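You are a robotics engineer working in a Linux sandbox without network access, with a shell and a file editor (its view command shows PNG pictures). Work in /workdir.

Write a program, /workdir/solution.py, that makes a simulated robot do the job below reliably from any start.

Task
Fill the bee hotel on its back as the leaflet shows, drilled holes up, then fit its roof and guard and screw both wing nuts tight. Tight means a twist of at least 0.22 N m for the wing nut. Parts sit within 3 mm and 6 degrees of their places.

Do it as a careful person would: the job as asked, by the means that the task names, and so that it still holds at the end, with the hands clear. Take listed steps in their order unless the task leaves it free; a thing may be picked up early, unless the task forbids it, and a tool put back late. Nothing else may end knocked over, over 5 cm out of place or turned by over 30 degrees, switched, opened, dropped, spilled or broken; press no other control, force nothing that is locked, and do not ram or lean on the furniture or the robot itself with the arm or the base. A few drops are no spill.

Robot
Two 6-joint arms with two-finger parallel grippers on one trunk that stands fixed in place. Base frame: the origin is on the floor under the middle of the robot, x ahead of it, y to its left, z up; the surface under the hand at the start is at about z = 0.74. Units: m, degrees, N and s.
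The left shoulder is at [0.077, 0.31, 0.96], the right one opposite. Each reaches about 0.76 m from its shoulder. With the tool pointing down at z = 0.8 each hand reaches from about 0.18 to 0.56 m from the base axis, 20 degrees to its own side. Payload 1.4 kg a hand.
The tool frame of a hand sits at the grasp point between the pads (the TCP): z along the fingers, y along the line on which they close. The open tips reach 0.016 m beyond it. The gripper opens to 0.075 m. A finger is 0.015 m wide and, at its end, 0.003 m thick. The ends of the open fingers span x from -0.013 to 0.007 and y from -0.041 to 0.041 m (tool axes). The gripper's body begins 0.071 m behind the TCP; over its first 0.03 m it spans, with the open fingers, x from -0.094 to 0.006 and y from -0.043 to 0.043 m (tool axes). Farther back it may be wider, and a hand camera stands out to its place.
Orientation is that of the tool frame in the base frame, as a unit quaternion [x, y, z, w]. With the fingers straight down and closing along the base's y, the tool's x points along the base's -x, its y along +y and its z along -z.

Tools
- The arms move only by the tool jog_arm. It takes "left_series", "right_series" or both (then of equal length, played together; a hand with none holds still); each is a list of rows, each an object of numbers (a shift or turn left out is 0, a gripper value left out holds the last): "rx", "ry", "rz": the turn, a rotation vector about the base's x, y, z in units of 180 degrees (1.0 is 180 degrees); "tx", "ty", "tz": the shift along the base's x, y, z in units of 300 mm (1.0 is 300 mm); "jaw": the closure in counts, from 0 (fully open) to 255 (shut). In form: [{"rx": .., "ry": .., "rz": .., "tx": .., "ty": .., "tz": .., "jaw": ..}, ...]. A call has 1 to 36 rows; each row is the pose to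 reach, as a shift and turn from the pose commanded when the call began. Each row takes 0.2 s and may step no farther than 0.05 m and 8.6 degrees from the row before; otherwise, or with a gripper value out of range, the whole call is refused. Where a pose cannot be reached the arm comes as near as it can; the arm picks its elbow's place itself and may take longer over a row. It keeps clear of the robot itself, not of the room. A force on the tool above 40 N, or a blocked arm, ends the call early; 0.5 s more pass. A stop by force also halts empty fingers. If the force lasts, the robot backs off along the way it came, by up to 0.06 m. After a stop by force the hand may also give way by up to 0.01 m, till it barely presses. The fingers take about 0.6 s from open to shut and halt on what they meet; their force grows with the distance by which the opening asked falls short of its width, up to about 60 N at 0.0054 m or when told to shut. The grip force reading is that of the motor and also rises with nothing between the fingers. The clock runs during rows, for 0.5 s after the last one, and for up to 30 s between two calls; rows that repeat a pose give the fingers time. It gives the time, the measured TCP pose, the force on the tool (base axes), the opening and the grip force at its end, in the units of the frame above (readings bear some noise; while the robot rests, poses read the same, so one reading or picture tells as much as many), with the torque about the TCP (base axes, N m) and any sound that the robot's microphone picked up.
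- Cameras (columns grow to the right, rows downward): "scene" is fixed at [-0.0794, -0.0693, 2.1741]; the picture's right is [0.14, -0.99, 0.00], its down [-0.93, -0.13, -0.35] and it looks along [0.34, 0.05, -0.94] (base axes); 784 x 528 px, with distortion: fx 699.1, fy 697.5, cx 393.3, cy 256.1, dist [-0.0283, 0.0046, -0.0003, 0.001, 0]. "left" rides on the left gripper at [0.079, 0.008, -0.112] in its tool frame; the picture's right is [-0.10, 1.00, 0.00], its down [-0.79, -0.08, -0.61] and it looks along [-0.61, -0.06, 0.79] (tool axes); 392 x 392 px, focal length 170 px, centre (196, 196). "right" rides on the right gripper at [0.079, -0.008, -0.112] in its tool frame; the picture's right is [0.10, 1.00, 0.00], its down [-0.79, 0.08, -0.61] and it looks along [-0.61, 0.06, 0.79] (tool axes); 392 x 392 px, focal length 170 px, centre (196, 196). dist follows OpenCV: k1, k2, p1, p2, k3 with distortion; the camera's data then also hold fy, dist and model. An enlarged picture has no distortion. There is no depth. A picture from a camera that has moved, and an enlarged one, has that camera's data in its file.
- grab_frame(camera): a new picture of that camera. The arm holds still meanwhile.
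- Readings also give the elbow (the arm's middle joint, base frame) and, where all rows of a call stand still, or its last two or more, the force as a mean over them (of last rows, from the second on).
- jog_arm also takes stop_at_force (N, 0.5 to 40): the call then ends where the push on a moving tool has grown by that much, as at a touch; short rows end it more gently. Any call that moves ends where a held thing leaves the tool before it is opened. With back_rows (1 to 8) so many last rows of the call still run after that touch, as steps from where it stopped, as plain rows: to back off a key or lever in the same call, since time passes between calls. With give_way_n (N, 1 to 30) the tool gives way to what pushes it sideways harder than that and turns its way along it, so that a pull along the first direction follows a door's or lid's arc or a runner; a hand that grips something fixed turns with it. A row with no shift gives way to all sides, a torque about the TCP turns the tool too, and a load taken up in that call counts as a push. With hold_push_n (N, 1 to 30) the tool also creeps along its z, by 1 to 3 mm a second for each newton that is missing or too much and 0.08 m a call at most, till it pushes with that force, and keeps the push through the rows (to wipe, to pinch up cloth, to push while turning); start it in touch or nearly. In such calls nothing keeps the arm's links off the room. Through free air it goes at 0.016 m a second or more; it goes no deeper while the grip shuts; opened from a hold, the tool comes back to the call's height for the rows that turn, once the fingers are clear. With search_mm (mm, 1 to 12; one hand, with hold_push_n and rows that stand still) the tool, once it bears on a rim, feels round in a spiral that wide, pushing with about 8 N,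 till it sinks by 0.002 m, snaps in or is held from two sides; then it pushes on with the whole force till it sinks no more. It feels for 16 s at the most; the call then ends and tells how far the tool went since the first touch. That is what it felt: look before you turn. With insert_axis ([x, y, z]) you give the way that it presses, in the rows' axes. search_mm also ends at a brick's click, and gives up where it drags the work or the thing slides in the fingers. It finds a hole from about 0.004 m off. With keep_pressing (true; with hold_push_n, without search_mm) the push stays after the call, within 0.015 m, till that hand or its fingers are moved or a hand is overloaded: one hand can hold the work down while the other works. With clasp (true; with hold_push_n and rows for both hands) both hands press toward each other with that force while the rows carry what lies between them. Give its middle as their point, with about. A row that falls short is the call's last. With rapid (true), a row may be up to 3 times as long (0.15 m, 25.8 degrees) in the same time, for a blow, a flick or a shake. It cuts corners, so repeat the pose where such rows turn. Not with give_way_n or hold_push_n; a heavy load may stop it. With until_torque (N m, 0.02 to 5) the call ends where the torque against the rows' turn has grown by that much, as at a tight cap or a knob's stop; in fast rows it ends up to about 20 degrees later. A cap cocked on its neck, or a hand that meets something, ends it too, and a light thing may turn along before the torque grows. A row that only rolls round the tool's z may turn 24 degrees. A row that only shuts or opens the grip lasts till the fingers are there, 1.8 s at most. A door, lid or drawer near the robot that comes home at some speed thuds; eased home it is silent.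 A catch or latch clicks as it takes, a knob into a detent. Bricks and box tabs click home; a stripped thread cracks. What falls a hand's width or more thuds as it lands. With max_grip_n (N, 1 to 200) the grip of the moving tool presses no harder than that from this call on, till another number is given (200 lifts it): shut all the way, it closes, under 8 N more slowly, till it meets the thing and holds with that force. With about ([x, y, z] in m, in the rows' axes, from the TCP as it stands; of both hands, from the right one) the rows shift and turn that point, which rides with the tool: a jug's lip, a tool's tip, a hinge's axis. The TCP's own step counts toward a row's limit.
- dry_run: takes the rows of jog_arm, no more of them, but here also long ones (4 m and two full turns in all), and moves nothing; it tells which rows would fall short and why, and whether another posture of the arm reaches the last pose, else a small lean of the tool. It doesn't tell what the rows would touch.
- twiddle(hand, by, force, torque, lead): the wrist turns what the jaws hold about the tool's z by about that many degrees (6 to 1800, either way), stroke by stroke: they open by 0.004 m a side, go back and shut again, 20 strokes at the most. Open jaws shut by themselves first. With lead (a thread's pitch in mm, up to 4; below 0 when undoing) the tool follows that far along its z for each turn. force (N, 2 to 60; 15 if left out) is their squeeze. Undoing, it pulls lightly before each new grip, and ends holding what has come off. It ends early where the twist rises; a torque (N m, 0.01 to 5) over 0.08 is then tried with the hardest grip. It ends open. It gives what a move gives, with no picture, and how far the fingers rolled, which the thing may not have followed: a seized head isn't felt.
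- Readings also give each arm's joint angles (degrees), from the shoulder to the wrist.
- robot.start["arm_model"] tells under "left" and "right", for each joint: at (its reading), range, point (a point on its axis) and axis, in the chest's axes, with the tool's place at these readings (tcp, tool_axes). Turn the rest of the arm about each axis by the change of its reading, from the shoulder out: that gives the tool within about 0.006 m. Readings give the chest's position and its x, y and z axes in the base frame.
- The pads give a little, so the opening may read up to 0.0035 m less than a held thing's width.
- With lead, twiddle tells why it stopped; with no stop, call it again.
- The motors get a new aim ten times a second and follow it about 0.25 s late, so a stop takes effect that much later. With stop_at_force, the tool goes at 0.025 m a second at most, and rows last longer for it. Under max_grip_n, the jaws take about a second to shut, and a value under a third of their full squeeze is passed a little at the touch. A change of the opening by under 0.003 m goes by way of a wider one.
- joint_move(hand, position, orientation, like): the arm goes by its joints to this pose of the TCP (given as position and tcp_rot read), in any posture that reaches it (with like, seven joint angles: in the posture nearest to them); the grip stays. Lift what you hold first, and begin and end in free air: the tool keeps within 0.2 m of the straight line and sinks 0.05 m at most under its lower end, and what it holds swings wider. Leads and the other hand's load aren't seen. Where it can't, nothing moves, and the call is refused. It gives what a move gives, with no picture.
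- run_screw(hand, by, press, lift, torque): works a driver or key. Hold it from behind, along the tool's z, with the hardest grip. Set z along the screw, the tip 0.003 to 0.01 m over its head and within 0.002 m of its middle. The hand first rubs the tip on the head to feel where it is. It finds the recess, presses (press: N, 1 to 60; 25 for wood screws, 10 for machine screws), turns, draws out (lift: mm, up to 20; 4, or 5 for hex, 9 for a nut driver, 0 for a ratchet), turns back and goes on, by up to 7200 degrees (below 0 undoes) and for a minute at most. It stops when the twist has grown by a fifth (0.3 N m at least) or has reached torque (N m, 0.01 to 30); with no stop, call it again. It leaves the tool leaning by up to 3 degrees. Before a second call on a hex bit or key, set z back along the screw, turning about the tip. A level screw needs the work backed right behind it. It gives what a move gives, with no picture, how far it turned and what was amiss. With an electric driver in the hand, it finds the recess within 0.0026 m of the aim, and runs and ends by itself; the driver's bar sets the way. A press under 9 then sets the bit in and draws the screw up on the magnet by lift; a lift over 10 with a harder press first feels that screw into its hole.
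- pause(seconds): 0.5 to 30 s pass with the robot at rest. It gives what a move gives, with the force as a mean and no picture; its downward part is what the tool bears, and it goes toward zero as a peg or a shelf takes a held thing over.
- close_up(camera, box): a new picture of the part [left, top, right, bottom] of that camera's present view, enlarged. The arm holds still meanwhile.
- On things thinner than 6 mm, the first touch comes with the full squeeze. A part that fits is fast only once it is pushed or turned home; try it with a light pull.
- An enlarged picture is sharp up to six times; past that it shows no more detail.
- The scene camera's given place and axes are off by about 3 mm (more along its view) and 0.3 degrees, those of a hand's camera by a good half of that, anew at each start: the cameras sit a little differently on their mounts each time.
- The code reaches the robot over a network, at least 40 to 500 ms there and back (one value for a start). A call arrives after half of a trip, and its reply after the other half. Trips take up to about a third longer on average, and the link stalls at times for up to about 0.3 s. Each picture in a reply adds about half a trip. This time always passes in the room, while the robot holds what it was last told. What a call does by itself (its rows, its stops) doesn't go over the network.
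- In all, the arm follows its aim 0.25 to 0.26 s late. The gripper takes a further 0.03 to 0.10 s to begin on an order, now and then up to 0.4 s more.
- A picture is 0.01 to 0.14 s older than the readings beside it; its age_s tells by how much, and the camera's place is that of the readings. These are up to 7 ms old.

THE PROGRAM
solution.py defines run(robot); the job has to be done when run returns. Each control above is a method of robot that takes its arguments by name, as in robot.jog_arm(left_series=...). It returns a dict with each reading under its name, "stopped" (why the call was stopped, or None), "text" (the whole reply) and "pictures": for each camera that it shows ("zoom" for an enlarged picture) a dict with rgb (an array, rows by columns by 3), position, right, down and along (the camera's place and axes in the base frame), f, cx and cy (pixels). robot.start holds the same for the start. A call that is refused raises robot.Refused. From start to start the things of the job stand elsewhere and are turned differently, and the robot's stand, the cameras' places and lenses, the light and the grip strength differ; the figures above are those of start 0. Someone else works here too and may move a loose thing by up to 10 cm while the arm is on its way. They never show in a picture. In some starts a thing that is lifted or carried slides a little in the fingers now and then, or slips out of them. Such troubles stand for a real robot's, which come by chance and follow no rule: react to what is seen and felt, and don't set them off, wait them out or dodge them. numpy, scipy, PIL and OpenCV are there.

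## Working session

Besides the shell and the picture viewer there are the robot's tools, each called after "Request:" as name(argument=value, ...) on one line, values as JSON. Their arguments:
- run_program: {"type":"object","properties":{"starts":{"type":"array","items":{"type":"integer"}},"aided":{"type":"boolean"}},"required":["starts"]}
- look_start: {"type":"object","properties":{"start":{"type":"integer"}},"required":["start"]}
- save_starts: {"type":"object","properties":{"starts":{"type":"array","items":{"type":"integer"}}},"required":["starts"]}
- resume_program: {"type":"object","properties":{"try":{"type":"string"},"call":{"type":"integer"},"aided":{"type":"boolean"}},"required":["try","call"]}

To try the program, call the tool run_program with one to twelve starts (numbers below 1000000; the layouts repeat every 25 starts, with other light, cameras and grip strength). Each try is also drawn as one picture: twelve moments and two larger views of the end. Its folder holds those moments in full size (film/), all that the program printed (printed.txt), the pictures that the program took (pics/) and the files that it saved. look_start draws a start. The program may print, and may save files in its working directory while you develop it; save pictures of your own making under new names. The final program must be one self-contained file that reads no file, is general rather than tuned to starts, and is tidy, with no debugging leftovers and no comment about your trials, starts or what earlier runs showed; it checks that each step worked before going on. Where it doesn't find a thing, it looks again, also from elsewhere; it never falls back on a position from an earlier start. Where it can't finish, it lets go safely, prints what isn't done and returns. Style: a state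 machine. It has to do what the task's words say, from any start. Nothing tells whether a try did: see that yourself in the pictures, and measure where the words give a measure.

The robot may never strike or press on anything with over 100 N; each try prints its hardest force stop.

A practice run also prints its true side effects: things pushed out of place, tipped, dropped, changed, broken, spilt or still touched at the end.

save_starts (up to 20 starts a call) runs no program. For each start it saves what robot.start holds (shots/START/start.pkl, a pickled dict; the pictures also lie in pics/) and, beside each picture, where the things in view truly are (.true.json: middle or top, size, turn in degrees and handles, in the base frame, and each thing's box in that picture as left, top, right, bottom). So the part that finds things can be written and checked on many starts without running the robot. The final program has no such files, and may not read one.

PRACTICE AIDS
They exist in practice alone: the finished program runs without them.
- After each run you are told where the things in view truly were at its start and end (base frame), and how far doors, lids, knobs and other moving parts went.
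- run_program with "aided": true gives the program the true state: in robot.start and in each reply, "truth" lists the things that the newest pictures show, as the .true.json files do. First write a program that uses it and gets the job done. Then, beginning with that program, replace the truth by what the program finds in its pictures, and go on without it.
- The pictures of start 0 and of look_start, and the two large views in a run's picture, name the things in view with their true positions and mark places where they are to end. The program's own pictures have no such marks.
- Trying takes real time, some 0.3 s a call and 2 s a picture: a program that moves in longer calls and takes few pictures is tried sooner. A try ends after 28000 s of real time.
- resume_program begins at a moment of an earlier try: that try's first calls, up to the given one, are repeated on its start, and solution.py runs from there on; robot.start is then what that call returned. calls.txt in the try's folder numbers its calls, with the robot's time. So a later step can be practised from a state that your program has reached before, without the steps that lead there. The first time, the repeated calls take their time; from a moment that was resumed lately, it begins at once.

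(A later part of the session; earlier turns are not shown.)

```bash
cd /workdir; cat src/arm.py; cat exp/devrun.py | head -120
```

```text
from kin import *
from plan import *
import contextlib

FRICTION_BAND, BACKLASH = vec(0.27, 0.4, 0.3, 0.3, 0.25, 0.22), 0.12
ROW_SHIFT, ROW_TURN, ROW_TIME, MOST_ROWS = 0.047, math.radians(8.2), 0.2, 36
STIFFNESS = np.radians([80, 80, 80, 10, 10, 5])
SHAKES = np.outer([1.2, -1, 0.8, -0.65, 0.5, -0.4, 0.3, -0.2, 0, 0, 0, 0], [0.6, 1, -1, 1, 0.7, 0.7])
FULL_GAP, HEAVY = 0.075, 1.0
NO_PUSH = np.zeros(6)


class Setback(Exception):
    """A step did not work."""


class Slip(Setback):
    """What the hand held has left it."""


class Load:
    """A thing in the hand: its pose in the tool frame as gripped and as last seen, its width, and the weight borne."""

    def __init__(self, thing, T, width):
        self.thing, self.gripped, self.T, self.width, self.weight = thing, T, T, width, thing.kind.weight
        self.misfits = 0


def wrist_play(q):
    """The hand's weight takes up the play of the fourth joint."""
    return np.multiply.outer(0.27 * np.tanh((179 - q[..., 1:4].sum(-1)) / 7), np.eye(6)[3])


def row_cost(A, B):
    """How many rows of the greatest length lie between two poses."""
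    d = difference(B, A)
    return max(norm(d[:3]) / ROW_SHIFT, norm(d[3:]) / ROW_TURN, 1e-6)


def joint_steps(corners):
    """The joint angles at every few degrees along a way."""
    steps = [np.array(corners[0], float)]
    for a, b in zip(corners, corners[1:]):
        steps += list(np.linspace(a, b, int(np.abs(b - a).max() / 3) + 2)[1:])
    return steps


class Arm:
    """One arm: its readings, its calibration, its moves and its camera."""

    def __init__(self, robot, side):
        self.robot, self.side = robot, side
        self.offsets, self.shift, self.mount = np.zeros(6), np.zeros(3), np.zeros(6)
        self.q = self.wood = self.load = None
        self.sag, self.stops, self.synced = np.zeros(6), 0, 0
        self.read(robot.start)
        self.aim = self.q.copy()
        self.lens = robot.start["pictures"][side]
        self.camera = inv(forward(side, self.q)) @ camera_pose(self.lens)

    def follow(self, motors):
        """Take over new motor angles; the first link trails its motor by the backlash."""
        first = motors[0] if self.q is None else np.clip(self.q[0], motors[0] - BACKLASH, motors[0] + BACKLASH)
        self.q = vec(first, *motors[1:])

    def read(self, reply):
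        side = self.side
        q = np.array(reply[side + "_joint angles"], float)[[0, 1, 3, 4, 5, 6]]
        scale = np.repeat([1 / 0.0002, 1 / 0.001], 3)
        miss = difference(pose(quat_matrix(reply[side + "_tcp_rot"]), reply[side + "_position"]), forward(side, q))
        J = jacobian(side, q) * scale[:, None]
        self.follow(q + np.degrees(np.linalg.solve(J.T @ J + np.eye(6) / 0.0007 ** 2, J.T @ (miss * scale))))
        self.gap = reply[side + "_finger_gap"]
        self.reply = reply

    @property
    def T(self):
        """Where the tool truly is."""
        return self.tool(self.q)

    @property
    def body(self):
        return Body(hand_shape(round(self.gap * 1000)), self.T)

    def tool(self, q):
        return shifted(forward(self.side, q + self.offsets + wrist_play(q + self.offsets)), self.shift)

    def joints(self, T):
        """The joint readings at which the tool is truly at T."""
        q = inverse(self.side, shifted(T, -self.shift))
        return q - wrist_play(q) - self.offsets

    def look(self, point=None, size=None):
        """A new picture: the whole view, or an enlarged one that spans `size` metres around the point."""
        if point is None:
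            return self.view(self.robot.grab_frame(camera=self.side)["pictures"][self.side])
        local = apply(inv(self.T @ nudged(self.camera, self.mount)), point)
        scale, width = self.lens["f"] / max(local[2], 0.02), len(self.lens["rgb"])
        half = np.clip(scale * size / 2, width / 12, width / 2)
        u, v = np.clip(scale * local[:2] + (self.lens["cx"], self.lens["cy"]), half, width - half)
        return self.crop([u - half, v - half, u + half, v + half])

    def crop(self, box):
        return self.view(self.robot.close_up(camera=self.side, box=[float(b) for b in box])["pictures"]["zoom"])

    def view(self, data):
        motors = inverse(self.side, camera_pose(data) @ inv(self.camera))
        if np.isfinite(motors).all():
            self.follow(motors)
        view = View(data, self.T @ nudged(self.camera, self.mount), self.body, self.wood)
        self.wood = view.wood
        return view

    def spheres(self, gap=None):
        return hand_spheres(round(1000 * (self.gap if gap is None else gap)), -MIRROR[self.side])

    def outline(self, gap=None):
        """Balls that fill the hand and its load, in the tool frame."""
        load = [placed(self.load.T, self.load.thing.shape.spheres)] if self.load else []
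        return np.vstack([self.spheres(gap), *load])

    def held(self):
        return [Body(self.load.thing.shape, self.T @ self.load.T)] if self.load else []

    def station(self, radius, azimuth, lean, height):
        """Joint angles that put the camera at this distance from the shoulder's axis, `azimuth` to the outer side."""
        R = tool_axes(-MIRROR[self.side] * azimuth, lean)
        eye = ARM_BASE[self.side] * (1, 1, 0) + turn(Z, -MIRROR[self.side] * azimuth) @ vec(radius, 0, height)
        q = self.joints(pose(R, eye - R @ self.camera[:3, 3]))
        if not q[2] > WELL_BENT:
            return self.station(radius - 0.01, azimuth, lean, height)
        return np.clip(q, JOINT_LOW + 1, JOINT_HIGH - 1)

    def command(self, q, push=NO_PUSH, bearing=0.0):
        """What to ask of the soft joints so that they rest at q and exert the push (force, torque).

        They carry the load, or let it press on its support with `bearing` newtons."""
        if self.load is not None:
            lever = forward(self.side, q)[:3, :3] @ apply(self.load.T, self.load.thing.shape.middle)
            push = push + (self.load.weight - bearing) * np.append(Z, cross(lever, Z))
        return q + self.sag + (jacobian(self.side, q).T @ push / STIFFNESS if push.any() else 0)

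    def play(self, path, gap=None, **options):
        """Command these joint angles row by row; False if the twist asked for ended the move."""
        if not np.isfinite(path).all():
            raise Setback("the way is out of reach")
        corners, path = [self.aim] + list(np.clip(path, JOINT_LOW, JOINT_HIGH)), []
        for a, b in zip(corners, corners[1:]):
            rows = row_cost(forward(self.side, a), forward(self.side, b)) / (2.9 if options.get("rapid") else 1.02)
            path += list(np.linspace(a, b, int(rows) + 2)[1:])
        for first in range(0, len(path), MOST_ROWS):
            part, start = path[first:first + MOST_ROWS], forward(self.side, self.aim)
            steps = [difference(forward(self.side, q), start) / np.repeat([0.3, math.pi], 3) for q in part]
            rows = [dict(zip(("tx", "ty", "tz", "rx", "ry", "rz"), map(float, step))) for step in steps]
            if gap is not None:
                rows = [dict(row, jaw=int(np.clip(round(255 * (1 - gap / FULL_GAP)), 0, 255))) for row in rows]
            self.read(self.robot.jog_arm(**{self.side + "_series": rows}, **options))
            stop = self.reply["stopped"] or next((key for key in self.reply if "out of reach" in key), None)
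            self.aim = self.q.copy() if stop else part[-1]
            self.stops += bool(stop)
            if stop and "until_torque" in options and "torque grew" in stop:
                return False
            self.check_load(stop)
            if stop:
                raise Setback(stop)
        return True

    def check_load(self, doubt):
        if self.load is not None and doubt:
            self.read(self.robot.pause(seconds=1.5))
        if self.load is not None and self.gap < self.load.width - 0.006:
            raise Slip(f"the {self.load.thing.kind.name} left the fingers")

    def jump(self, q):
        """Go by the joints; afterwards the commanded pose is known exactly."""
        T, like = forward(self.side, q), np.insert(q, 2, 0).tolist()
        self.read(self.robot.joint_move(hand=self.side, position=T[:3, 3].tolist(),
                                        orientation=matrix_quat(T[:3, :3]).tolist(), like=like))
        self.aim = np.array(q)

    def sync(self, stops):
        """A stop of either arm leaves the commanded pose in doubt, so after new ones it is set afresh."""
        if stops > self.synced:
            with contextlib.suppress(self.robot.Refused):
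                self.jump(self.command(self.q))
                self.synced = stops

    def timed(self, corners, speed=1.0):
        """Rows from the present command through these joint angles that start and end gently."""
        fine = joint_steps([self.aim] + list(corners))
        poses = [forward(self.side, q) for q in fine]
        cost = np.cumsum([0] + [row_cost(a, b) for a, b in zip(poses, poses[1:])]) / speed
        count = 1
        while True:
            pace = np.minimum(np.minimum(np.arange(count) + 1, count - np.arange(count)) / 3, 1)
            if pace.sum() >= cost[-1]:
                break
            count += 1
        marks = np.cumsum(pace) / pace.sum() * cost[-1]
        return list(np.stack([np.interp(marks, cost, joint) for joint in np.transpose(fine)], 1))

    def travel(self, corners, rest=0, gap=None):
        """Swing through these joint angles, and wait for `rest` rows at the last."""
        aims = [self.command(q) for q in corners]
        aims[-1] += FRICTION_BAND * np.sign(aims[-1] - ([self.aim] + aims)[-2])
        heavy = self.load is not None and self.load.weight > HEAVY
        self.play(self.timed(aims, 0.5 if heavy else 1.0) + aims[-1:] * rest, gap)

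    def settle(self, T, tolerance, tries=2):
        """Bring the tool to T: a fading shake works the joints out of their friction, and what remains is learnt."""
        q = self.joints(T)
        for _ in range(tries):
            aim = self.command(q)
            self.play(self.timed([aim]) + list(aim + SHAKES))
            miss = norm((self.T - T)[:3, 3])
            self.sag = np.clip(self.sag + (q - self.q) * (0.9 if miss > 0.003 else 0.5), -2.5, 2.5)
            if miss < tolerance:
                break

    def glide(self, A, B, speed, rest=True):
        """Move the tool straight from A to B, leading it by the joints' friction; at rest the lead is dropped."""
        d = difference(B, A)
        count = max(2, math.ceil(max(norm(d[:3]), 0.15 * norm(d[3:])) / speed / ROW_TIME))
        line = self.joints(np.array([between(A, B, s) for s in np.linspace(0, 1, count + 1)]))
        if not np.isfinite(line).all():
            raise Setback("the way is out of reach")
        lead = FRICTION_BAND * np.clip((line[-1] - line[0]) / 0.4, -1, 1)
        path = [self.command(q) + lead for q in line[1:]]
        self.play(path + path[-1:] * 2 + ([path[-1] - lead] if rest else []))

    def led(self, poses, bearing=0.0):
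        """Rows through these tool poses that lead each joint by its friction."""
        line = self.joints(np.array(poses))
        return [self.command(q, bearing=bearing) + FRICTION_BAND * np.clip((q - last) / 0.2, -1, 1)
                for last, q in zip(line, line[1:])]

    def wiggle(self, T, bearing, radius, swings, rounds):
        """Let the load bear down, and swing it out from T and back while going round, rocking about the vertical."""
        def aside(s):
            way = vec(math.cos(rounds * s), math.sin(rounds * s), 0, 0, 0, 3 * math.sin(15 * s))
            return nudged(T, radius * math.sin(swings * s) * way)

        self.play(self.led([aside(s) for s in np.linspace(0, math.pi, MOST_ROWS + 1)], bearing))

    def push(self, force, twist=0.0):
        """Press down and twist clockwise from where the tool is, without forcing it sideways."""
        aim = self.command(self.q, vec(0, 0, -force, 0, 0, -twist))
        self.play(self.timed([aim], 0.3) + [aim] * 2)

    def take(self, load):
        self.load = load
        if load.weight > HEAVY:
            self.push(0)

    def open(self, gap):
        """Open the fingers; if they meet something on the way, ease them back so that they don't cling to it."""
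        self.load, before = None, self.gap
        self.play([self.aim], gap)
        if self.gap < gap - 0.0015:
            self.play([self.aim], max(self.gap - 0.002, (before + self.gap) / 2))

    def shut(self, force):
        self.play([self.aim], 0.0, max_grip_n=force)
# development wrapper: logs, overlays, state pickles, resume
import os; os.environ['OMP_NUM_THREADS']='1'; os.environ['OPENBLAS_NUM_THREADS']='1'
import sys; sys.path[:0]=['/workdir/src','/workdir/exp']
import pickle,time,glob,fcntl,traceback,functools
import job as J, scout as S, handle as H, kinds as K, arm as A, find as F, planner as P, fit as FT
from job import *
from rec import Rec,calls
def angle_between(a,b): return math.degrees(math.atan2(norm(cross(a,b)),float(np.dot(a,b))))
cv2.setNumThreads(1); np.set_printoptions(precision=1,suppress=True,linewidth=200)
KINDS={k.name:k for k in vars(K).values() if isinstance(k,Kind)}
OBJ={('kind',n):k for n,k in KINDS.items()}; OBJ.update({('shape',n):k.shape for n,k in KINDS.items()}); OBJ.update({('place',i):p for i,p in enumerate(PLACES)})
IDS={id(o):k for k,o in OBJ.items()}
class Pk(pickle.Pickler):
    def persistent_id(s,o): return ('robot',0) if o is G.robot else IDS.get(id(o))
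class Up(pickle.Unpickler):
    def persistent_load(s,k): return G.robot if k[0]=='robot' else OBJ[tuple(k)]
class G: robot=None; log=None; job=None; view=None; base=0; pics=True; fits=[]
def mm(d): return np.round(d*np.repeat([1000,57.3],3),1)
def log(*a): print(*a,file=G.log,flush=True)
def clock(): return max(a.reply['clock'] for a in G.job.crew.arms)
def ncall(): return G.base+G.robot.n
def draw(v,bodies,others=(),scale=1.5,col=(0,255,255)):
    im=cv2.resize(v.rgb,None,fx=scale,fy=scale,interpolation=cv2.INTER_CUBIC)
    for b in bodies:
        try: Pt,_,_=visible_edges(v,b,[o for o in others if o is not b])
        except Exception: continue
        for u in v.project(apply(b.T,Pt)): cv2.circle(im,(int((u[0]+.5)*scale*16-8),int((u[1]+.5)*scale*16-8)),12,col,-1,cv2.LINE_AA,4)
    return im
def snap(tag,v,bodies,others=()):
    if G.pics: cv2.imwrite('ov/%04d_%s.jpg'%(ncall(),tag),draw(v,bodies,others)[...,::-1],[1,88])
def where(t): return '%s (%.3f %.3f %.3f) yaw %.0f tilt %.0f'%(t.kind.name,*t.middle,heading(t.T[:,0]),angle_between(t.T[:3,2],Z))
def wrap_(cls,name):
    def deco(f):
        orig=getattr(cls,name); setattr(cls,name,lambda *a,**k:f(orig,*a,**k))
    return deco
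@wrap_(Arm,'view')
def _(o,s,d): G.view=o(s,d); return G.view
def _fit(*a,**k): f=FT.fit_edges(*a,**k); G.fits.append(f); G.fits=G.fits[-80:]; return f
S.fit_edges=_fit
@wrap_(Scout,'glance')
def _(o,s,arm,t):
    T=t.T; r=o(s,arm,t); f=G.fits[-1]; log('    glance',ncall(),'q%.2f'%f.quality,mm(difference(f.T,T))); snap('glance',G.view,[f],s.world.solids(t)); return r
@wrap_(Scout,'hotel_in')
def _(o,s,*a): f=o(s,*a); G.fits.append(f); return f
@wrap_(Scout,'see_hotel')
def _(o,s,arm):
    t=s.world.landmark(); T=t.T; r=o(s,arm); f=G.fits[-1]; G.hotel='hotel %d q%.2f %s'%(ncall(),f.quality,mm(difference(f.T,T)))
    if not arm.load or not r: log('    '+G.hotel)
    snap('hotel',G.view,[f],s.world.solids(t)+arm.held()); return r
@wrap_(Scout,'see_load')
def _(o,s,arm,beside=()):
    T=arm.load.gripped; G.fits=[]; r=o(s,arm,beside); b=arm.held()[0]; rel=G.job.release; e=''; ff=min(G.fits,key=lambda f:norm(difference(f.T,b.T)))
    for v in beside: snap('side',v,[b],s.world.solids()+[arm.body])
    if rel is not None and rel.place:
        c=s.world.one(CASE).T; foot=b.middle-b.T[:3,2]*np.sign(b.T[2,2])*b.shape.half[2]; want=apply(rel.place.T,b.shape.middle*(1,1,0))
        e='foot %s'%((apply(inv(c),foot)-want)*1000)
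    log('   ',getattr(G,'hotel',''),'%s q%.2f'%('both' if beside else 'load',ff.quality),mm(difference(arm.load.T,T)),'SLID' if r else '',e); G.hotel=''; snap('load',G.view,[b],s.world.solids()); return r
@wrap_(Scout,'side_views')
def _(o,s,arm):
    n=ncall(); G.fits=[]; r=o(s,arm); c=s.world.landmark()
    if G.fits: f=G.fits[-1]; log('    side q%.2f'%f.quality,mm(difference(f.T,c.T)),'across %.2f'%abs(unit(G.view.eye-arm.T[:3,3])@arm.T[:3,1]))
    else: log('    side NONE')
    return r
@wrap_(Scout,'see_part')
def _(o,s,v,t,*a):
    f=o(s,v,t,*a); log('    part',ncall(),'q%.2f'%f.quality,mm(difference(f.T,t.T))); snap('part',G.view,[f],s.world.solids(t)); return f
@wrap_(Scout,'see_hooked')
def _(o,s,vs,t):
    f=o(s,vs,t); log('    hooked',ncall(),'q%.2f'%f.quality,mm(difference(f.T,t.T))); G.hooked=(vs,f); return f
@wrap_(Finder,'again')
def _(o,s,t,*a):
    f=o(s,t,*a); log('    again',ncall(),'q%.2f'%f.quality,len(s.views),mm(np.r_[f.middle-t.middle,difference(f.T,t.T)[3:]]))
    for k,v in enumerate(s.views[:3] if len(s.views)<9 else []): snap('again%d'%k,v,[f])
    return f
@wrap_(Scout,'add')
def _(o,s,finder,w,*a):
    before=list(s.world.things); t0=time.process_time(); o(s,finder,w,*a)
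    log('    found',', '.join('%s(%.3f %.3f t%.0f q%.2f)'%(t.kind.name.split()[-1],*t.middle[:2],angle_between(t.T[:3,2],Z),t.quality) for t in s.world.things if t not in before or t.kind in FIXED[2:] and len(finder.views)>9),'missing',{k.name:n for k,n in s.world.missing(w).items()},'%.0fs'%(time.process_time()-t0))
    if G.pics:
        p=finder.plan(TRAY+.03); im=np.clip((p.colour.astype(np.float32)**2-.02)*300,0,255).astype(np.uint8)
        for t in s.world.known():
            for u in ((apply(t.T,t.shape.points)[:,:2]-p.low)/p.cell).astype(int): cv2.circle(im,(int(u[1]),int(u[0])),0,(0,255,255))
        cv2.imwrite('ov/%04d_plan.jpg'%ncall(),im[::-1,::-1,::-1])
_cal=S.calibrate
def cal(f):
    r=_cal(f)
    if len({x.arm for x in f})>1: log('    calib',r[1],*[(a.side,a.offsets,a.shift*1000) for a in G.job.crew.arms])
    return r
S.calibrate=cal
@wrap_(Job,'plan')
def _(o,s,things):
    t0=time.process_time(); t=o(s,things)
    if t is None: log('    plan NONE')
    elif s.state is State.INSPECT or t.thing is not s.thing:
        rel=t.release; log('    plan',t.arm.side[0],where(t.thing),'r%.2f lean %.0f skew %.0f gap %.0f ->'%(norm((t.thing.middle-ARM_BASE[t.arm.side])[:2]),lean_of(t.T),math.degrees(norm(difference(t.hand,t.grip.T)[3:])),t.gap*1e3),'place' if rel.place else 'spot (%.2f %.2f) yaw %.0f tilt %.0f'%(*rel.T[:2,3],heading(rel.T[:,0]),angle_between(rel.T[:3,2],Z)),'lean %.0f cost %.1f %.1fs'%(lean_of(rel.T@t.grip.T),t.cost,time.process_time()-t0))
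    return t
@wrap_(Handler,'grasp')
def _(o,s,t):
    e=mm(difference(t.arm.T,t.T))
    try: o(s,t)
    finally: log('    grasp',ncall(),e,'gap %.1f of %.1f'%(t.arm.gap*1e3,t.grip.width*1e3),'sag',t.arm.sag)
@wrap_(Handler,'lower')
def _(o,s,arm,place,line,top,goal):
    G.trace=[]; G.line=(line,goal)
    try: r=o(s,arm,place,line,top,goal)
    finally: G.line=None
    log('    lower',ncall(),'goal %.0f'%(goal*1e3),'ok' if r else 'STUCK',' '.join(G.trace)); return r
G.line=None
for nm in ('glide','wiggle'):
    def mk(nm):
        def f(o,s,*a,**k):
            o(s,*a,**k)
            if G.line:
                line,goal=G.line; c=G.job.world.one(CASE).T; b=s.load.thing.shape; pt=np.r_[b.middle[:2],b.middle[2]-b.half[2]*np.sign((s.T@s.load.T)[2,2])]
                d=c[:3,:3].T@(apply(s.T@s.load.T,pt)-apply(line(goal)@s.load.T,pt))*1000; G.trace.append('%s(%.1f %.1f %.0f)'%('w' if nm=='wiggle' else '',d[0],d[1],d[2]+goal*1000))
        return f
    wrap_(Arm,nm)(mk(nm))
@wrap_(Handler,'centre')
def _(o,s,log_,off): log('    centre',ncall(),off*1000); o(s,log_,off); log('    centred',ncall())
_nestle=Handler.nestle
```

```bash
cd /workdir; cat solution.py; ls runs | tail -5; grep -n "def strain" -A14 src/*.py; grep -n "def check_seat" -A40 src/scout.py; grep -n "LOG\b" src/*.py | head -30
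```

```text
import sys; sys.path[:0]=['/workdir/exp']
from inject3 import *
def run(robot): main(robot, stop=lambda j:clock()>1500)
039_start423
040_start425
040_start434
040_start441
040_start447
src/planner.py:61:def strain(arm, hands, lift, easy_lean, most_lean):
src/planner.py-62-    """What each tool pose costs the arm, which also has to reach it lifted; infinite where it can't."""
src/planner.py-63-    cost, lean = np.full(hands.shape[:-2], np.inf), lean_of(hands)
src/planner.py-64-    keep = lean < most_lean
src/planner.py-65-    q = arm.joints(hands[keep])
src/planner.py-66-    margin = np.minimum(joint_margin(q), joint_margin(arm.joints(shifted(hands[keep], lift * Z))))
src/planner.py-67-    effort = excess(-margin, -14, 7) + stretch(q) + (q[:, 5] / 150) ** 2 + (lean[keep] / easy_lean) ** 2
src/planner.py-68-    cost[keep] = np.where(margin > 2.5, effort, np.inf)
src/planner.py-69-    return cost
src/planner.py-70-
src/planner.py-71-
src/planner.py-72-def blindness(arm, hand):
src/planner.py-73-    """What it costs that the roof, held with the tool at `hand` in its frame, hides the case from the camera."""
src/planner.py-74-    roof = Body(ROOF.shape, shifted(ROOF_PLACE.T, (ROOF_PLACE.entry + LOOK_HEIGHT) * Z))
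src/planner.py-75-    hidden = roof.hides((roof.T @ hand @ arm.camera)[:3, 3], CASE_RIM, 0.006)
379:    def check_seat(self, arm, part, highest):
380-        """A fitted part as it is seen, None if it isn't. Other sides are looked at unless it is plainly down."""
381-        def down(fit):
382-            return fit.middle[2] - part.middle[2] <= highest
383-
384-        found, views, least = [], [], 0.9 * PLAUSIBLE
385-        arm.play([arm.aim] * 3)
386-        near = self.see_hotel(arm)
387-        if not near:
388-            self.search_hotel(arm)
389-        for q in [None] * near + viewpoints(self.world, arm, part, 0.2 + part.shape.radius, 3 - near):
390-            if q is not None:
391-                self.crew.go(arm, q, STILL)
392-                before = part.T
393-                if not self.see_hotel(arm):
394-                    continue
395-                for earlier in (*views, *found):
396-                    earlier.T = part.T @ inv(before) @ earlier.T
397-            views.append(arm.look(part.middle, 2.3 * part.shape.radius + (0.02 if q is None else 0.04)))
398-            found.append(self.see_part(views[-1], part))
399-            if found[-1].quality > (least if part.kind is NUT else 0.6) and down(found[-1]):
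400-                return found[-1]
401-        if part.kind in PIPES and views:
402-            found.append(self.see_hooked(views, part))
403-        found = [fit for fit in found if fit.quality > least]
404-        return max(found, key=lambda fit: fit.quality + 0.1 * down(fit), default=None)
src/job.py:199:            if part.kind is LOG and norm(offset) > CENTRED and not self.spent("centrings", 3):
src/kinds.py:113:LOG = Kind("birch log", log_shape(), round_postures(0.025), None, top_grips({0: 0.05}, BOTH_ENDS), 24,
src/kinds.py:121:GROUND, FIXED, DRILLED = (BENCH, BOARD), (TRUNK, COUNTER, BENCH, BOARD, LEAFLET), (BLOCK, LOG)
src/kinds.py:134:        if kind is LOG:  # It is loose along the case, so the pads have to set it that way.
src/kinds.py:144:          Place(LOG, (-0.0365, 0.031, FLOOR), 0.002, [RIM]),
src/scout.py:341:        others, reach = self.world.solids(part), 0.003 if part.kind is LOG else 0.002
src/scout.py:353:            if part.kind is LOG:
src/world.py:63:            near = math.hypot(x, y) < (0.01 if thing.kind is LOG else 0.004)
```

```bash
cd /workdir; for d in runs/040_*; do echo $d; grep -B1 "TRIAL\|first" $d/log.txt | grep -v "^--" | cut -c1-200 | head -40; done
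```

```text
runs/040_start425
    part 294 q0.90 [-2.3  2.9  0.   0.   0.   0. ]
  first [ 2.4 -2.7]
    part 310 q0.87 [-0.7  1.6  0.   0.   0.   0. ]
  TRIAL A [ 2.4 -2.7] -> [ 0.8 -1.4] 1.6
    part 355 q0.86 [-2.3 -2.2  0.   0.   0.   0. ]
  TRIAL B [-1.   1.9] -> [2.3 2.4] 3.4
    part 372 q0.84 [-0.2 -0.7  0.   0.   0.   0. ]
  TRIAL C [2.3 2.4] -> [0.3 0.8] 0.9
    part 401 q0.87 [-2.7  1.2  0.   0.   0.   0. ]
  TRIAL D [3.8 0. ] -> [ 2.8 -1. ] 2.9
    part 416 q0.80 [-1.3 -0.9  0.   0.   0.   0. ]
  TRIAL E [ 2.8 -1. ] -> [1.3 1.1] 1.7
    part 447 q0.85 [-1.9  0.7  0.   0.   0.   0. ]
  TRIAL A [4.  0.5] -> [ 2.  -0.5] 2.1
    part 462 q0.86 [-2.6 -0.7  0.   0.   0.   0. ]
  TRIAL B [ 2.  -0.5] -> [2.7 0.9] 2.8
    part 478 q0.73 [-3.4 -1.9  0.   0.   0.   0. ]
  TRIAL C [2.7 0.9] -> [3.5 2.1] 4.1
    part 491 q0.75 [-3.1 -1.6  0.   0.   0.   0. ]
  TRIAL D [3.5 2.1] -> [3.1 1.8] 3.6
    hotel 496 q0.77 [ 0.2 -0.3 -0.1 -0.1 -0.  -0. ]
  TRIAL E setback the birch log left the fingers
runs/040_start434
    part 245 q0.98 [-0.2  0.4  0.   0.   0.   0. ]
  first [ 0.4 -0. ]
    part 292 q0.89 [-0.5 -1.4  0.   0.   0.   0. ]
  TRIAL A [-3.  -1.5] -> [-0.9  1.1] 1.5
    part 322 q0.98 [1.5 0.4 0.  0.  0.  0. ]
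  TRIAL B [-3.7  1. ] -> [-0.5 -1.5] 1.6
    part 353 q0.96 [ 1.7 -0.7  0.   0.   0.   0. ]
  TRIAL C [-2.1 -0. ] -> [-1.5 -1.1] 1.8
    part 382 q0.90 [-1.3  4.9  0.   0.   0.   0. ]
  TRIAL D [ 4.7 -1.5] -> [ 4.8 -1.3] 5.0
    hotel 387 q0.82 [ 0.3 -1.  -0.  -0.1  0.1 -0.2]
  TRIAL E setback the birch log left the fingers
    hotel 400 q0.84 [-0.6  0.8 -0.1  0.   0.1  0.2]
  TRIAL A setback the birch log left the fingers
    hotel 413 q0.82 [-0.3  0.8  0.   0.  -0.   0.1]
  TRIAL B setback the birch log left the fingers
    hotel 426 q0.82 [ 1.  -1.3  0.4  0.  -0.  -0.2]
  TRIAL C setback the birch log left the fingers
    part 448 q0.98 [-2.3  8.2  0.   0.   0.   0. ]
  TRIAL D [ 7.  -2.2] -> [ 8.1 -2.2] 8.4
    hotel 454 q0.82 [-0.9  0.6  0.4 -0.   0.   0.1]
  TRIAL E setback the birch log left the fingers
runs/040_start441
    part 268 q0.99 [ 1.1 -2.   0.   0.   0.   0. ]
  first [-0.9  2.1]
    part 299 q0.91 [1.  0.8 0.  0.  0.  0. ]
  TRIAL A [3.  2.1] -> [-0.9 -0.7] 1.2
    part 329 q0.93 [-4.4 -0.8  0.   0.   0.   0. ]
  TRIAL B [ 3.7 -1.9] -> [4.5 0.8] 4.6
    part 345 q0.86 [-1.5  0.1  0.   0.   0.   0. ]
  TRIAL C [4.5 0.8] -> [ 1.6 -0. ] 1.6
    part 373 q0.95 [-2.3  0.3  0.   0.   0.   0. ]
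  TRIAL D [3.3 1.2] -> [ 2.4 -0.2] 2.4
    part 388 q0.93 [-0.4  0.   0.   0.   0.   0. ]
  TRIAL E [ 2.4 -0.2] -> [0.5 0. ] 0.5
    part 418 q0.95 [-0.1  1.   0.   0.   0.   0. ]
  TRIAL A [-2.3 -2.4] -> [ 0.3 -0.9] 0.9
    part 448 q0.86 [ 0.3 -0.7  0.   0.   0.   0. ]
  TRIAL B [-2.5  0.6] -> [-0.2  0.7] 0.8
    part 479 q0.90 [-1.5 -1.   0.   0.   0.   0. ]
  TRIAL C [ 3.2 -0.1] -> [1.6 1. ] 1.9
    part 507 q0.93 [-3.   0.7  0.   0.   0.   0. ]
  TRIAL D [3.9 0.5] -> [ 3.1 -0.7] 3.2
    part 522 q0.91 [-1.7  0.3  0.   0.   0.   0. ]
  TRIAL E [ 3.1 -0.7] -> [ 1.8 -0.2] 1.8
runs/040_start447
    part 237 q0.91 [0.5 0.5 0.  0.  0.  0. ]
  first [ 0.5 -0.5]
    part 270 q0.90 [0.5 2.9 0.  0.  0.  0. ]
  TRIAL A [ 3.3 -0.5] -> [ 2.8 -0.4] 2.9
    part 286 q0.97 [-0.7  4.1  0.   0.   0.   0. ]
  TRIAL B [ 2.8 -0.4] -> [4.1 0.8] 4.2
    hotel 293 q0.81 [-0.2  0.4  0.2 -0.1 -0.1  0.1]
  TRIAL C setback the birch log left the fingers
    part 315 q0.86 [1.2 6.  0.  0.  0.  0. ]
  TRIAL D [8.1 1.1] -> [ 6.  -1.2] 6.1
    hotel 320 q0.85 [ 2.  -2.1 -0.3  0.1  0.  -0.4]
  TRIAL E setback the birch log left the fingers
    hotel 333 q0.81 [-0.3 -0.6 -0.4 -0.1  0.1  0. ]
  TRIAL A setback the birch log left the fingers
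    hotel 348 q0.91 [-0.2 -0.   0.2  0.1  0.1 -0. ]
  TRIAL B setback the birch log left the fingers
    hotel 363 q0.80 [ 0.4  0.  -0.1  0.  -0.   0.1]
  TRIAL C setback the birch log left the fingers
    part 392 q0.97 [2.3 8.4 0.  0.  0.  0. ]
  TRIAL D [ 8.4 -2.4] -> [ 8.3 -2.3] 8.6
    hotel 397 q0.82 [ 0.4  0.   0.   0.  -0.1 -0.1]
  TRIAL E setback the birch log left the fingers
```

```bash
cd /workdir; for d in runs/040_*; do echo $d; grep -h "^       [lr] \|TRIAL\|first" $d/log.txt | cut -c1-220 | grep -B1 "TRIAL A" | grep -v "^--"; done; sed -n 105,148p src/kinds.py; grep -n "def case_shape" -A28 src/things.py; grep -n "def offset" -A10 src/world.py;  sed -n 50,75p src/world.py
```

```text
runs/040_start425
       r (0.1 -1.0 -0.2 g60) (1.4 -0.5 -2.8 g49) (-0.2 -1.4 11.9 g49) (0.7 -0.8 -2.8 g49)
  TRIAL A [ 2.4 -2.7] -> [ 0.8 -1.4] 1.6
       r (-0.2 -0.3 2.0 g60) (1.0 -0.2 -0.2 g49) (-0.6 -0.5 12.3 g49) (-0.2 -0.2 -0.2 g49)
  TRIAL A [4.  0.5] -> [ 2.  -0.5] 2.1
runs/040_start434
       r (0.5 -0.3 -0.8 g60) (-0.2 -1.4 -2.0 g49) (0.0 -1.0 13.1 g49) (-0.1 -0.4 -2.0 g49)
  TRIAL A [-3.  -1.5] -> [-0.9  1.1] 1.5
  TRIAL E setback the birch log left the fingers
  TRIAL A setback the birch log left the fingers
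runs/040_start441
       r (-0.4 0.7 3.7 g60) (1.8 1.9 0.7 g48) (-1.7 0.2 12.6 g48) (-0.6 0.7 0.6 g48)
  TRIAL A [3.  2.1] -> [-0.9 -0.7] 1.2
       r (0.3 -0.0 3.0 g60) (-0.8 -0.7 -0.6 g48) (-0.3 -0.3 12.3 g48) (1.2 0.2 -0.8 g48)
  TRIAL A [-2.3 -2.4] -> [ 0.3 -0.9] 0.9
runs/040_start447
       r (-0.4 -0.1 -0.7 g59) (-0.2 0.3 -1.5 g49) (0.8 -1.2 11.7 g49) (0.2 -0.4 -1.2 g49)
  TRIAL A [ 3.3 -0.5] -> [ 2.8 -0.4] 2.9
  TRIAL E setback the birch log left the fingers
  TRIAL A setback the birch log left the fingers
                    weight=0.3, squeeze=55)
SHORT_DIVIDER = Kind("short divider", divider_shape(0.0625, False), DIVIDER_POSTURES, None, divider_grips(), 2,
                     weight=0.3, squeeze=55)
CANE = Kind("bamboo cane", pipe_shape(0.009, 0.0054), round_postures(0.009), (0.01, 0.2), pipe_grips(0.018), 24, True)
TUBE = Kind("nesting tube", pipe_shape(0.012, 0.0089), round_postures(0.012), (0.08, 0.07), pipe_grips(0.024), 24, True)
BLOCK = Kind("drilled block", block_shape(),
             [(UPRIGHT, HALF_TURN, LENGTH), (LYING, HALF_TURN, 0.029), (ON_EDGE, HALF_TURN, 0.051)],
             None, top_grips({0: 0.0508, 90: 0.0288}, BOTH_ENDS), 2, weight=0.4, squeeze=35)
LOG = Kind("birch log", log_shape(), round_postures(0.025), None, top_grips({0: 0.05}, BOTH_ENDS), 24,
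           weight=0.6, squeeze=35)
ROOF = Kind("roof", roof_shape(), [(UPRIGHT, range(0, 360, 4), ROOF_TOP)], (-0.3, 0.0), roof_grips(),
            weight=2.0, squeeze=55)
GUARD = Kind("guard", guard_shape(), [(UPRIGHT, range(0, 180, 4), GUARD_PLATE)], (-0.3, 0.0),
             [Grip(0.0112, (0, 0, 0.0195), 0, slant) for slant in range(-20, 31, 10)], 2, weight=0.5, squeeze=35)
NUT = Kind("wing nut", nut_shape(), [(UPRIGHT, HALF_TURN, 0.014), (turn(X, 107), range(0, 360, 15), 0.009)],
           (0.03, 0.25), nut_grips(), 2)
GROUND, FIXED, DRILLED = (BENCH, BOARD), (TRUNK, COUNTER, BENCH, BOARD, LEAFLET), (BLOCK, LOG)
DIVIDERS, PIPES = (LONG_DIVIDER, SHORT_DIVIDER), (CANE, TUBE)


class Place:
    """Where a part belongs, in the case's frame, and how far aside it may be and still go in. On its way down it may
    catch on the case at the levels in `catches`. It may be let go at the heights in `releases` above its place."""

    def __init__(self, kind, point, play, catches, releases=(0.0, 0.009, 0.0165, 0.019), yaws=(0,)):
        self.kind, self.T, self.play, self.releases = kind, pose(turn(Z, yaws[0]), point), play, releases
        self.catches = np.subtract(catches, point[2])
        self.entry = self.catches[0]
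        self.turns = np.array([pose(turn(Z, yaw - yaws[0])) @ same for yaw in yaws for same in kind.symmetries])
        if kind is LOG:  # It is loose along the case, so the pads have to set it that way.
            self.turns = self.turns[np.abs(self.turns[:, 0, 1]) > 0.85]


ROOF_PLACE = Place(ROOF, (0, 0.0838, 0), 0.0009, [RIM - TONGUE_FOOT - 0.001, LUG_TOP - TONGUE_FOOT - 0.001], [0])
PLACES = [Place(LONG_DIVIDER, (0, 0, FLOOR), 0.0007, [STUD_TOP - 0.002, RIM], [0]),
          Place(SHORT_DIVIDER, (0, 0, FLOOR), 0.0007, [RIM], [0], [90]),
          *(Place(CANE, (*peg, FLOOR), 0.0023, [RIM, PEG_TOP]) for peg in CANE_PEGS),
          *(Place(TUBE, (*peg, FLOOR), 0.0022, [RIM, PEG_TOP]) for peg in TUBE_PEGS),
          *(Place(BLOCK, (x, -0.031, FLOOR), 0.0012, [RIM, SEPARATOR_TOP]) for x in (0.0196, 0.0534)),
          Place(LOG, (-0.0365, 0.031, FLOOR), 0.002, [RIM]),
          ROOF_PLACE,
          Place(GUARD, (0, 0, RIM), 0.0007, [STUD_TOP], [0]),
          *(Place(NUT, (a * STUD_X, 0, RIM + GUARD_PLATE), 0.0008, [STUD_TOP], [0.006], range(0, 180, 15))
            for a in (1, -1))]
14:def case_shape():
15-    s = Shape(0.005)
16-    outer, inner, groove, half = (0.085, 0.074), (0.0691, 0.0583), (0.0741, 0.0632), 0.0046
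17-    s.box(-outer[0], outer[0], -outer[1], outer[1], 0, FLOOR, False)
18-    for a in (-1, 1):
19-        s.box(a * groove[0], a * outer[0], -outer[1], outer[1], 0, RIM, False)
20-        s.box(-outer[0], outer[0], a * groove[1], a * outer[1], 0, RIM, False)
21-        for b in (-1, 1):
22-            s.box(a * inner[0], a * outer[0], b * half, b * outer[1], 0, RIM, False)
23-            s.box(a * half, a * outer[0], b * inner[1], b * outer[1], 0, RIM, False)
24-            s.path([(a * x, b * y) for x, y in ((groove[0], 0), (groove[0], half), (inner[0], half), inner,
25-                                                (half, inner[1]), (half, groove[1]), (0, groove[1]))], RIM)
26-            s.line((a * outer[0], b * outer[1], 0), (a * outer[0], b * outer[1], RIM))
27-            s.line((a * inner[0], b * half, FLOOR), (a * inner[0], b * half, RIM))
28-            s.line((a * half, b * inner[1], FLOOR), (a * half, b * inner[1], RIM))
29-        s.cylinder(a * STUD_X, 0, 0.0029, RIM, STUD_TOP)
30-        s.prism([(a * 0.017, 0.074), (a * 0.027, 0.074), (a * 0.028, 0.083), (a * 0.0117, 0.083)], 0, LUG_TOP, False)
31-    for pegs, radius in ((CANE_PEGS, 0.0047), (TUBE_PEGS, 0.0082)):
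32-        for x, y in pegs:
33-            s.cylinder(x, y, radius, FLOOR, PEG_TOP - 0.0008)
34-            s.ring(x, y, PEG_TOP, radius - 0.0009)
35-    s.box(0.0353, 0.0377, -inner[1], -0.005, FLOOR, SEPARATOR_TOP, False)
36-    for z in (0, RIM):
37-        s.path([(a * outer[0], b * outer[1]) for a, b in ((1, 1), (-1, 1), (-1, -1), (1, -1), (1, 1))], z)
38-    return s
39-
40-
41-def divider_shape(half, notch_up):
42-    s, t, n = Shape(), 0.0039, 0.0047
54:    def offset(self, body, place):
55-        """How far the body's middle is from where it would be in this place, along the place's axes."""
56-        return apply(inv(self.one(CASE).T @ place.T), body.middle) - body.shape.middle
57-
58-    def occupant(self, place):
59-        """The loose thing that has got into this place already; a nut need only be on its stud."""
60-        for thing in self.loose(place.kind):
61-            x, y, z = self.offset(thing, place)
62-            upright = (abs(thing.T[2, 2]) if thing.kind in PIPES else thing.T[2, 2]) > 0.9
63-            near = math.hypot(x, y) < (0.01 if thing.kind is LOG else 0.004)
64-            if upright and near and abs(z) < (place.entry if thing.kind is NUT else SEATED):

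    def missing(self, wanted):
        return wanted - collections.Counter(thing.kind for thing in self.things if thing.seat is None)

    def offset(self, body, place):
        """How far the body's middle is from where it would be in this place, along the place's axes."""
        return apply(inv(self.one(CASE).T @ place.T), body.middle) - body.shape.middle

    def occupant(self, place):
        """The loose thing that has got into this place already; a nut need only be on its stud."""
        for thing in self.loose(place.kind):
            x, y, z = self.offset(thing, place)
            upright = (abs(thing.T[2, 2]) if thing.kind in PIPES else thing.T[2, 2]) > 0.9
            near = math.hypot(x, y) < (0.01 if thing.kind is LOG else 0.004)
            if upright and near and abs(z) < (place.entry if thing.kind is NUT else SEATED):
                return thing
        return None

    def without(self, *things):
        """What stands on the table, but for these things."""
        return [thing for thing in self.things if thing not in things and thing not in self.in_hand]

    def known(self, *but):
        return self.without(self.one(TRUNK), *but)

    def solids(self, *but):
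```

```bash
cd /workdir; grep -n "def take" -A8 src/world.py; grep -n "def fit" -A8 src/world.py; grep -n "def tool_axes" -A10 src/*.py; grep -n "^FLOOR\|^RIM\|LENGTH *[,=].*=\|^LENGTH\|TIP" src/*.py | head; cat exp/sub.py
```

```text
79:    def take(self, thing):
80-        self.in_hand = self.hotel() if thing.kind is CASE else [thing]
81-
82-    def put(self, thing, T):
83-        self.in_hand = []
84-        self.move(thing, T)
85-
86-    def fit(self, thing, seat):
87-        thing.seat = seat
86:    def fit(self, thing, seat):
87-        thing.seat = seat
88-        self.put(thing, self.one(CASE).T @ seat)
89-
90-    def forget(self, thing):
91-        self.in_hand, thing.seat = [], None
92-        self.things = self.without(thing)
93-
94-    def reserve(self, site):
src/geom.py:134:def tool_axes(azimuth, lean, roll=0.0):
src/geom.py-135-    """Fingers lean by `lean` from straight down toward `azimuth`; `roll` turns the hand about them."""
src/geom.py-136-    return turn(Z, azimuth) @ turn(Y, -lean) @ turn(Z, roll) @ DOWN
src/things.py:4:LENGTH = 0.058
src/things.py:5:RIM, FLOOR, PEG_TOP, STUD_TOP, STUD_X = 0.072, 0.012, 0.038, 0.094, 0.0786
def sub(f,*pairs):
    f='/workdir/'+f; s=open(f).read()
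    for a,b in zip(pairs[::2],pairs[1::2]):
        assert s.count(a)>=1,(f,a)
        s=s.replace(a,b)
    open(f,'w').write(s)
```

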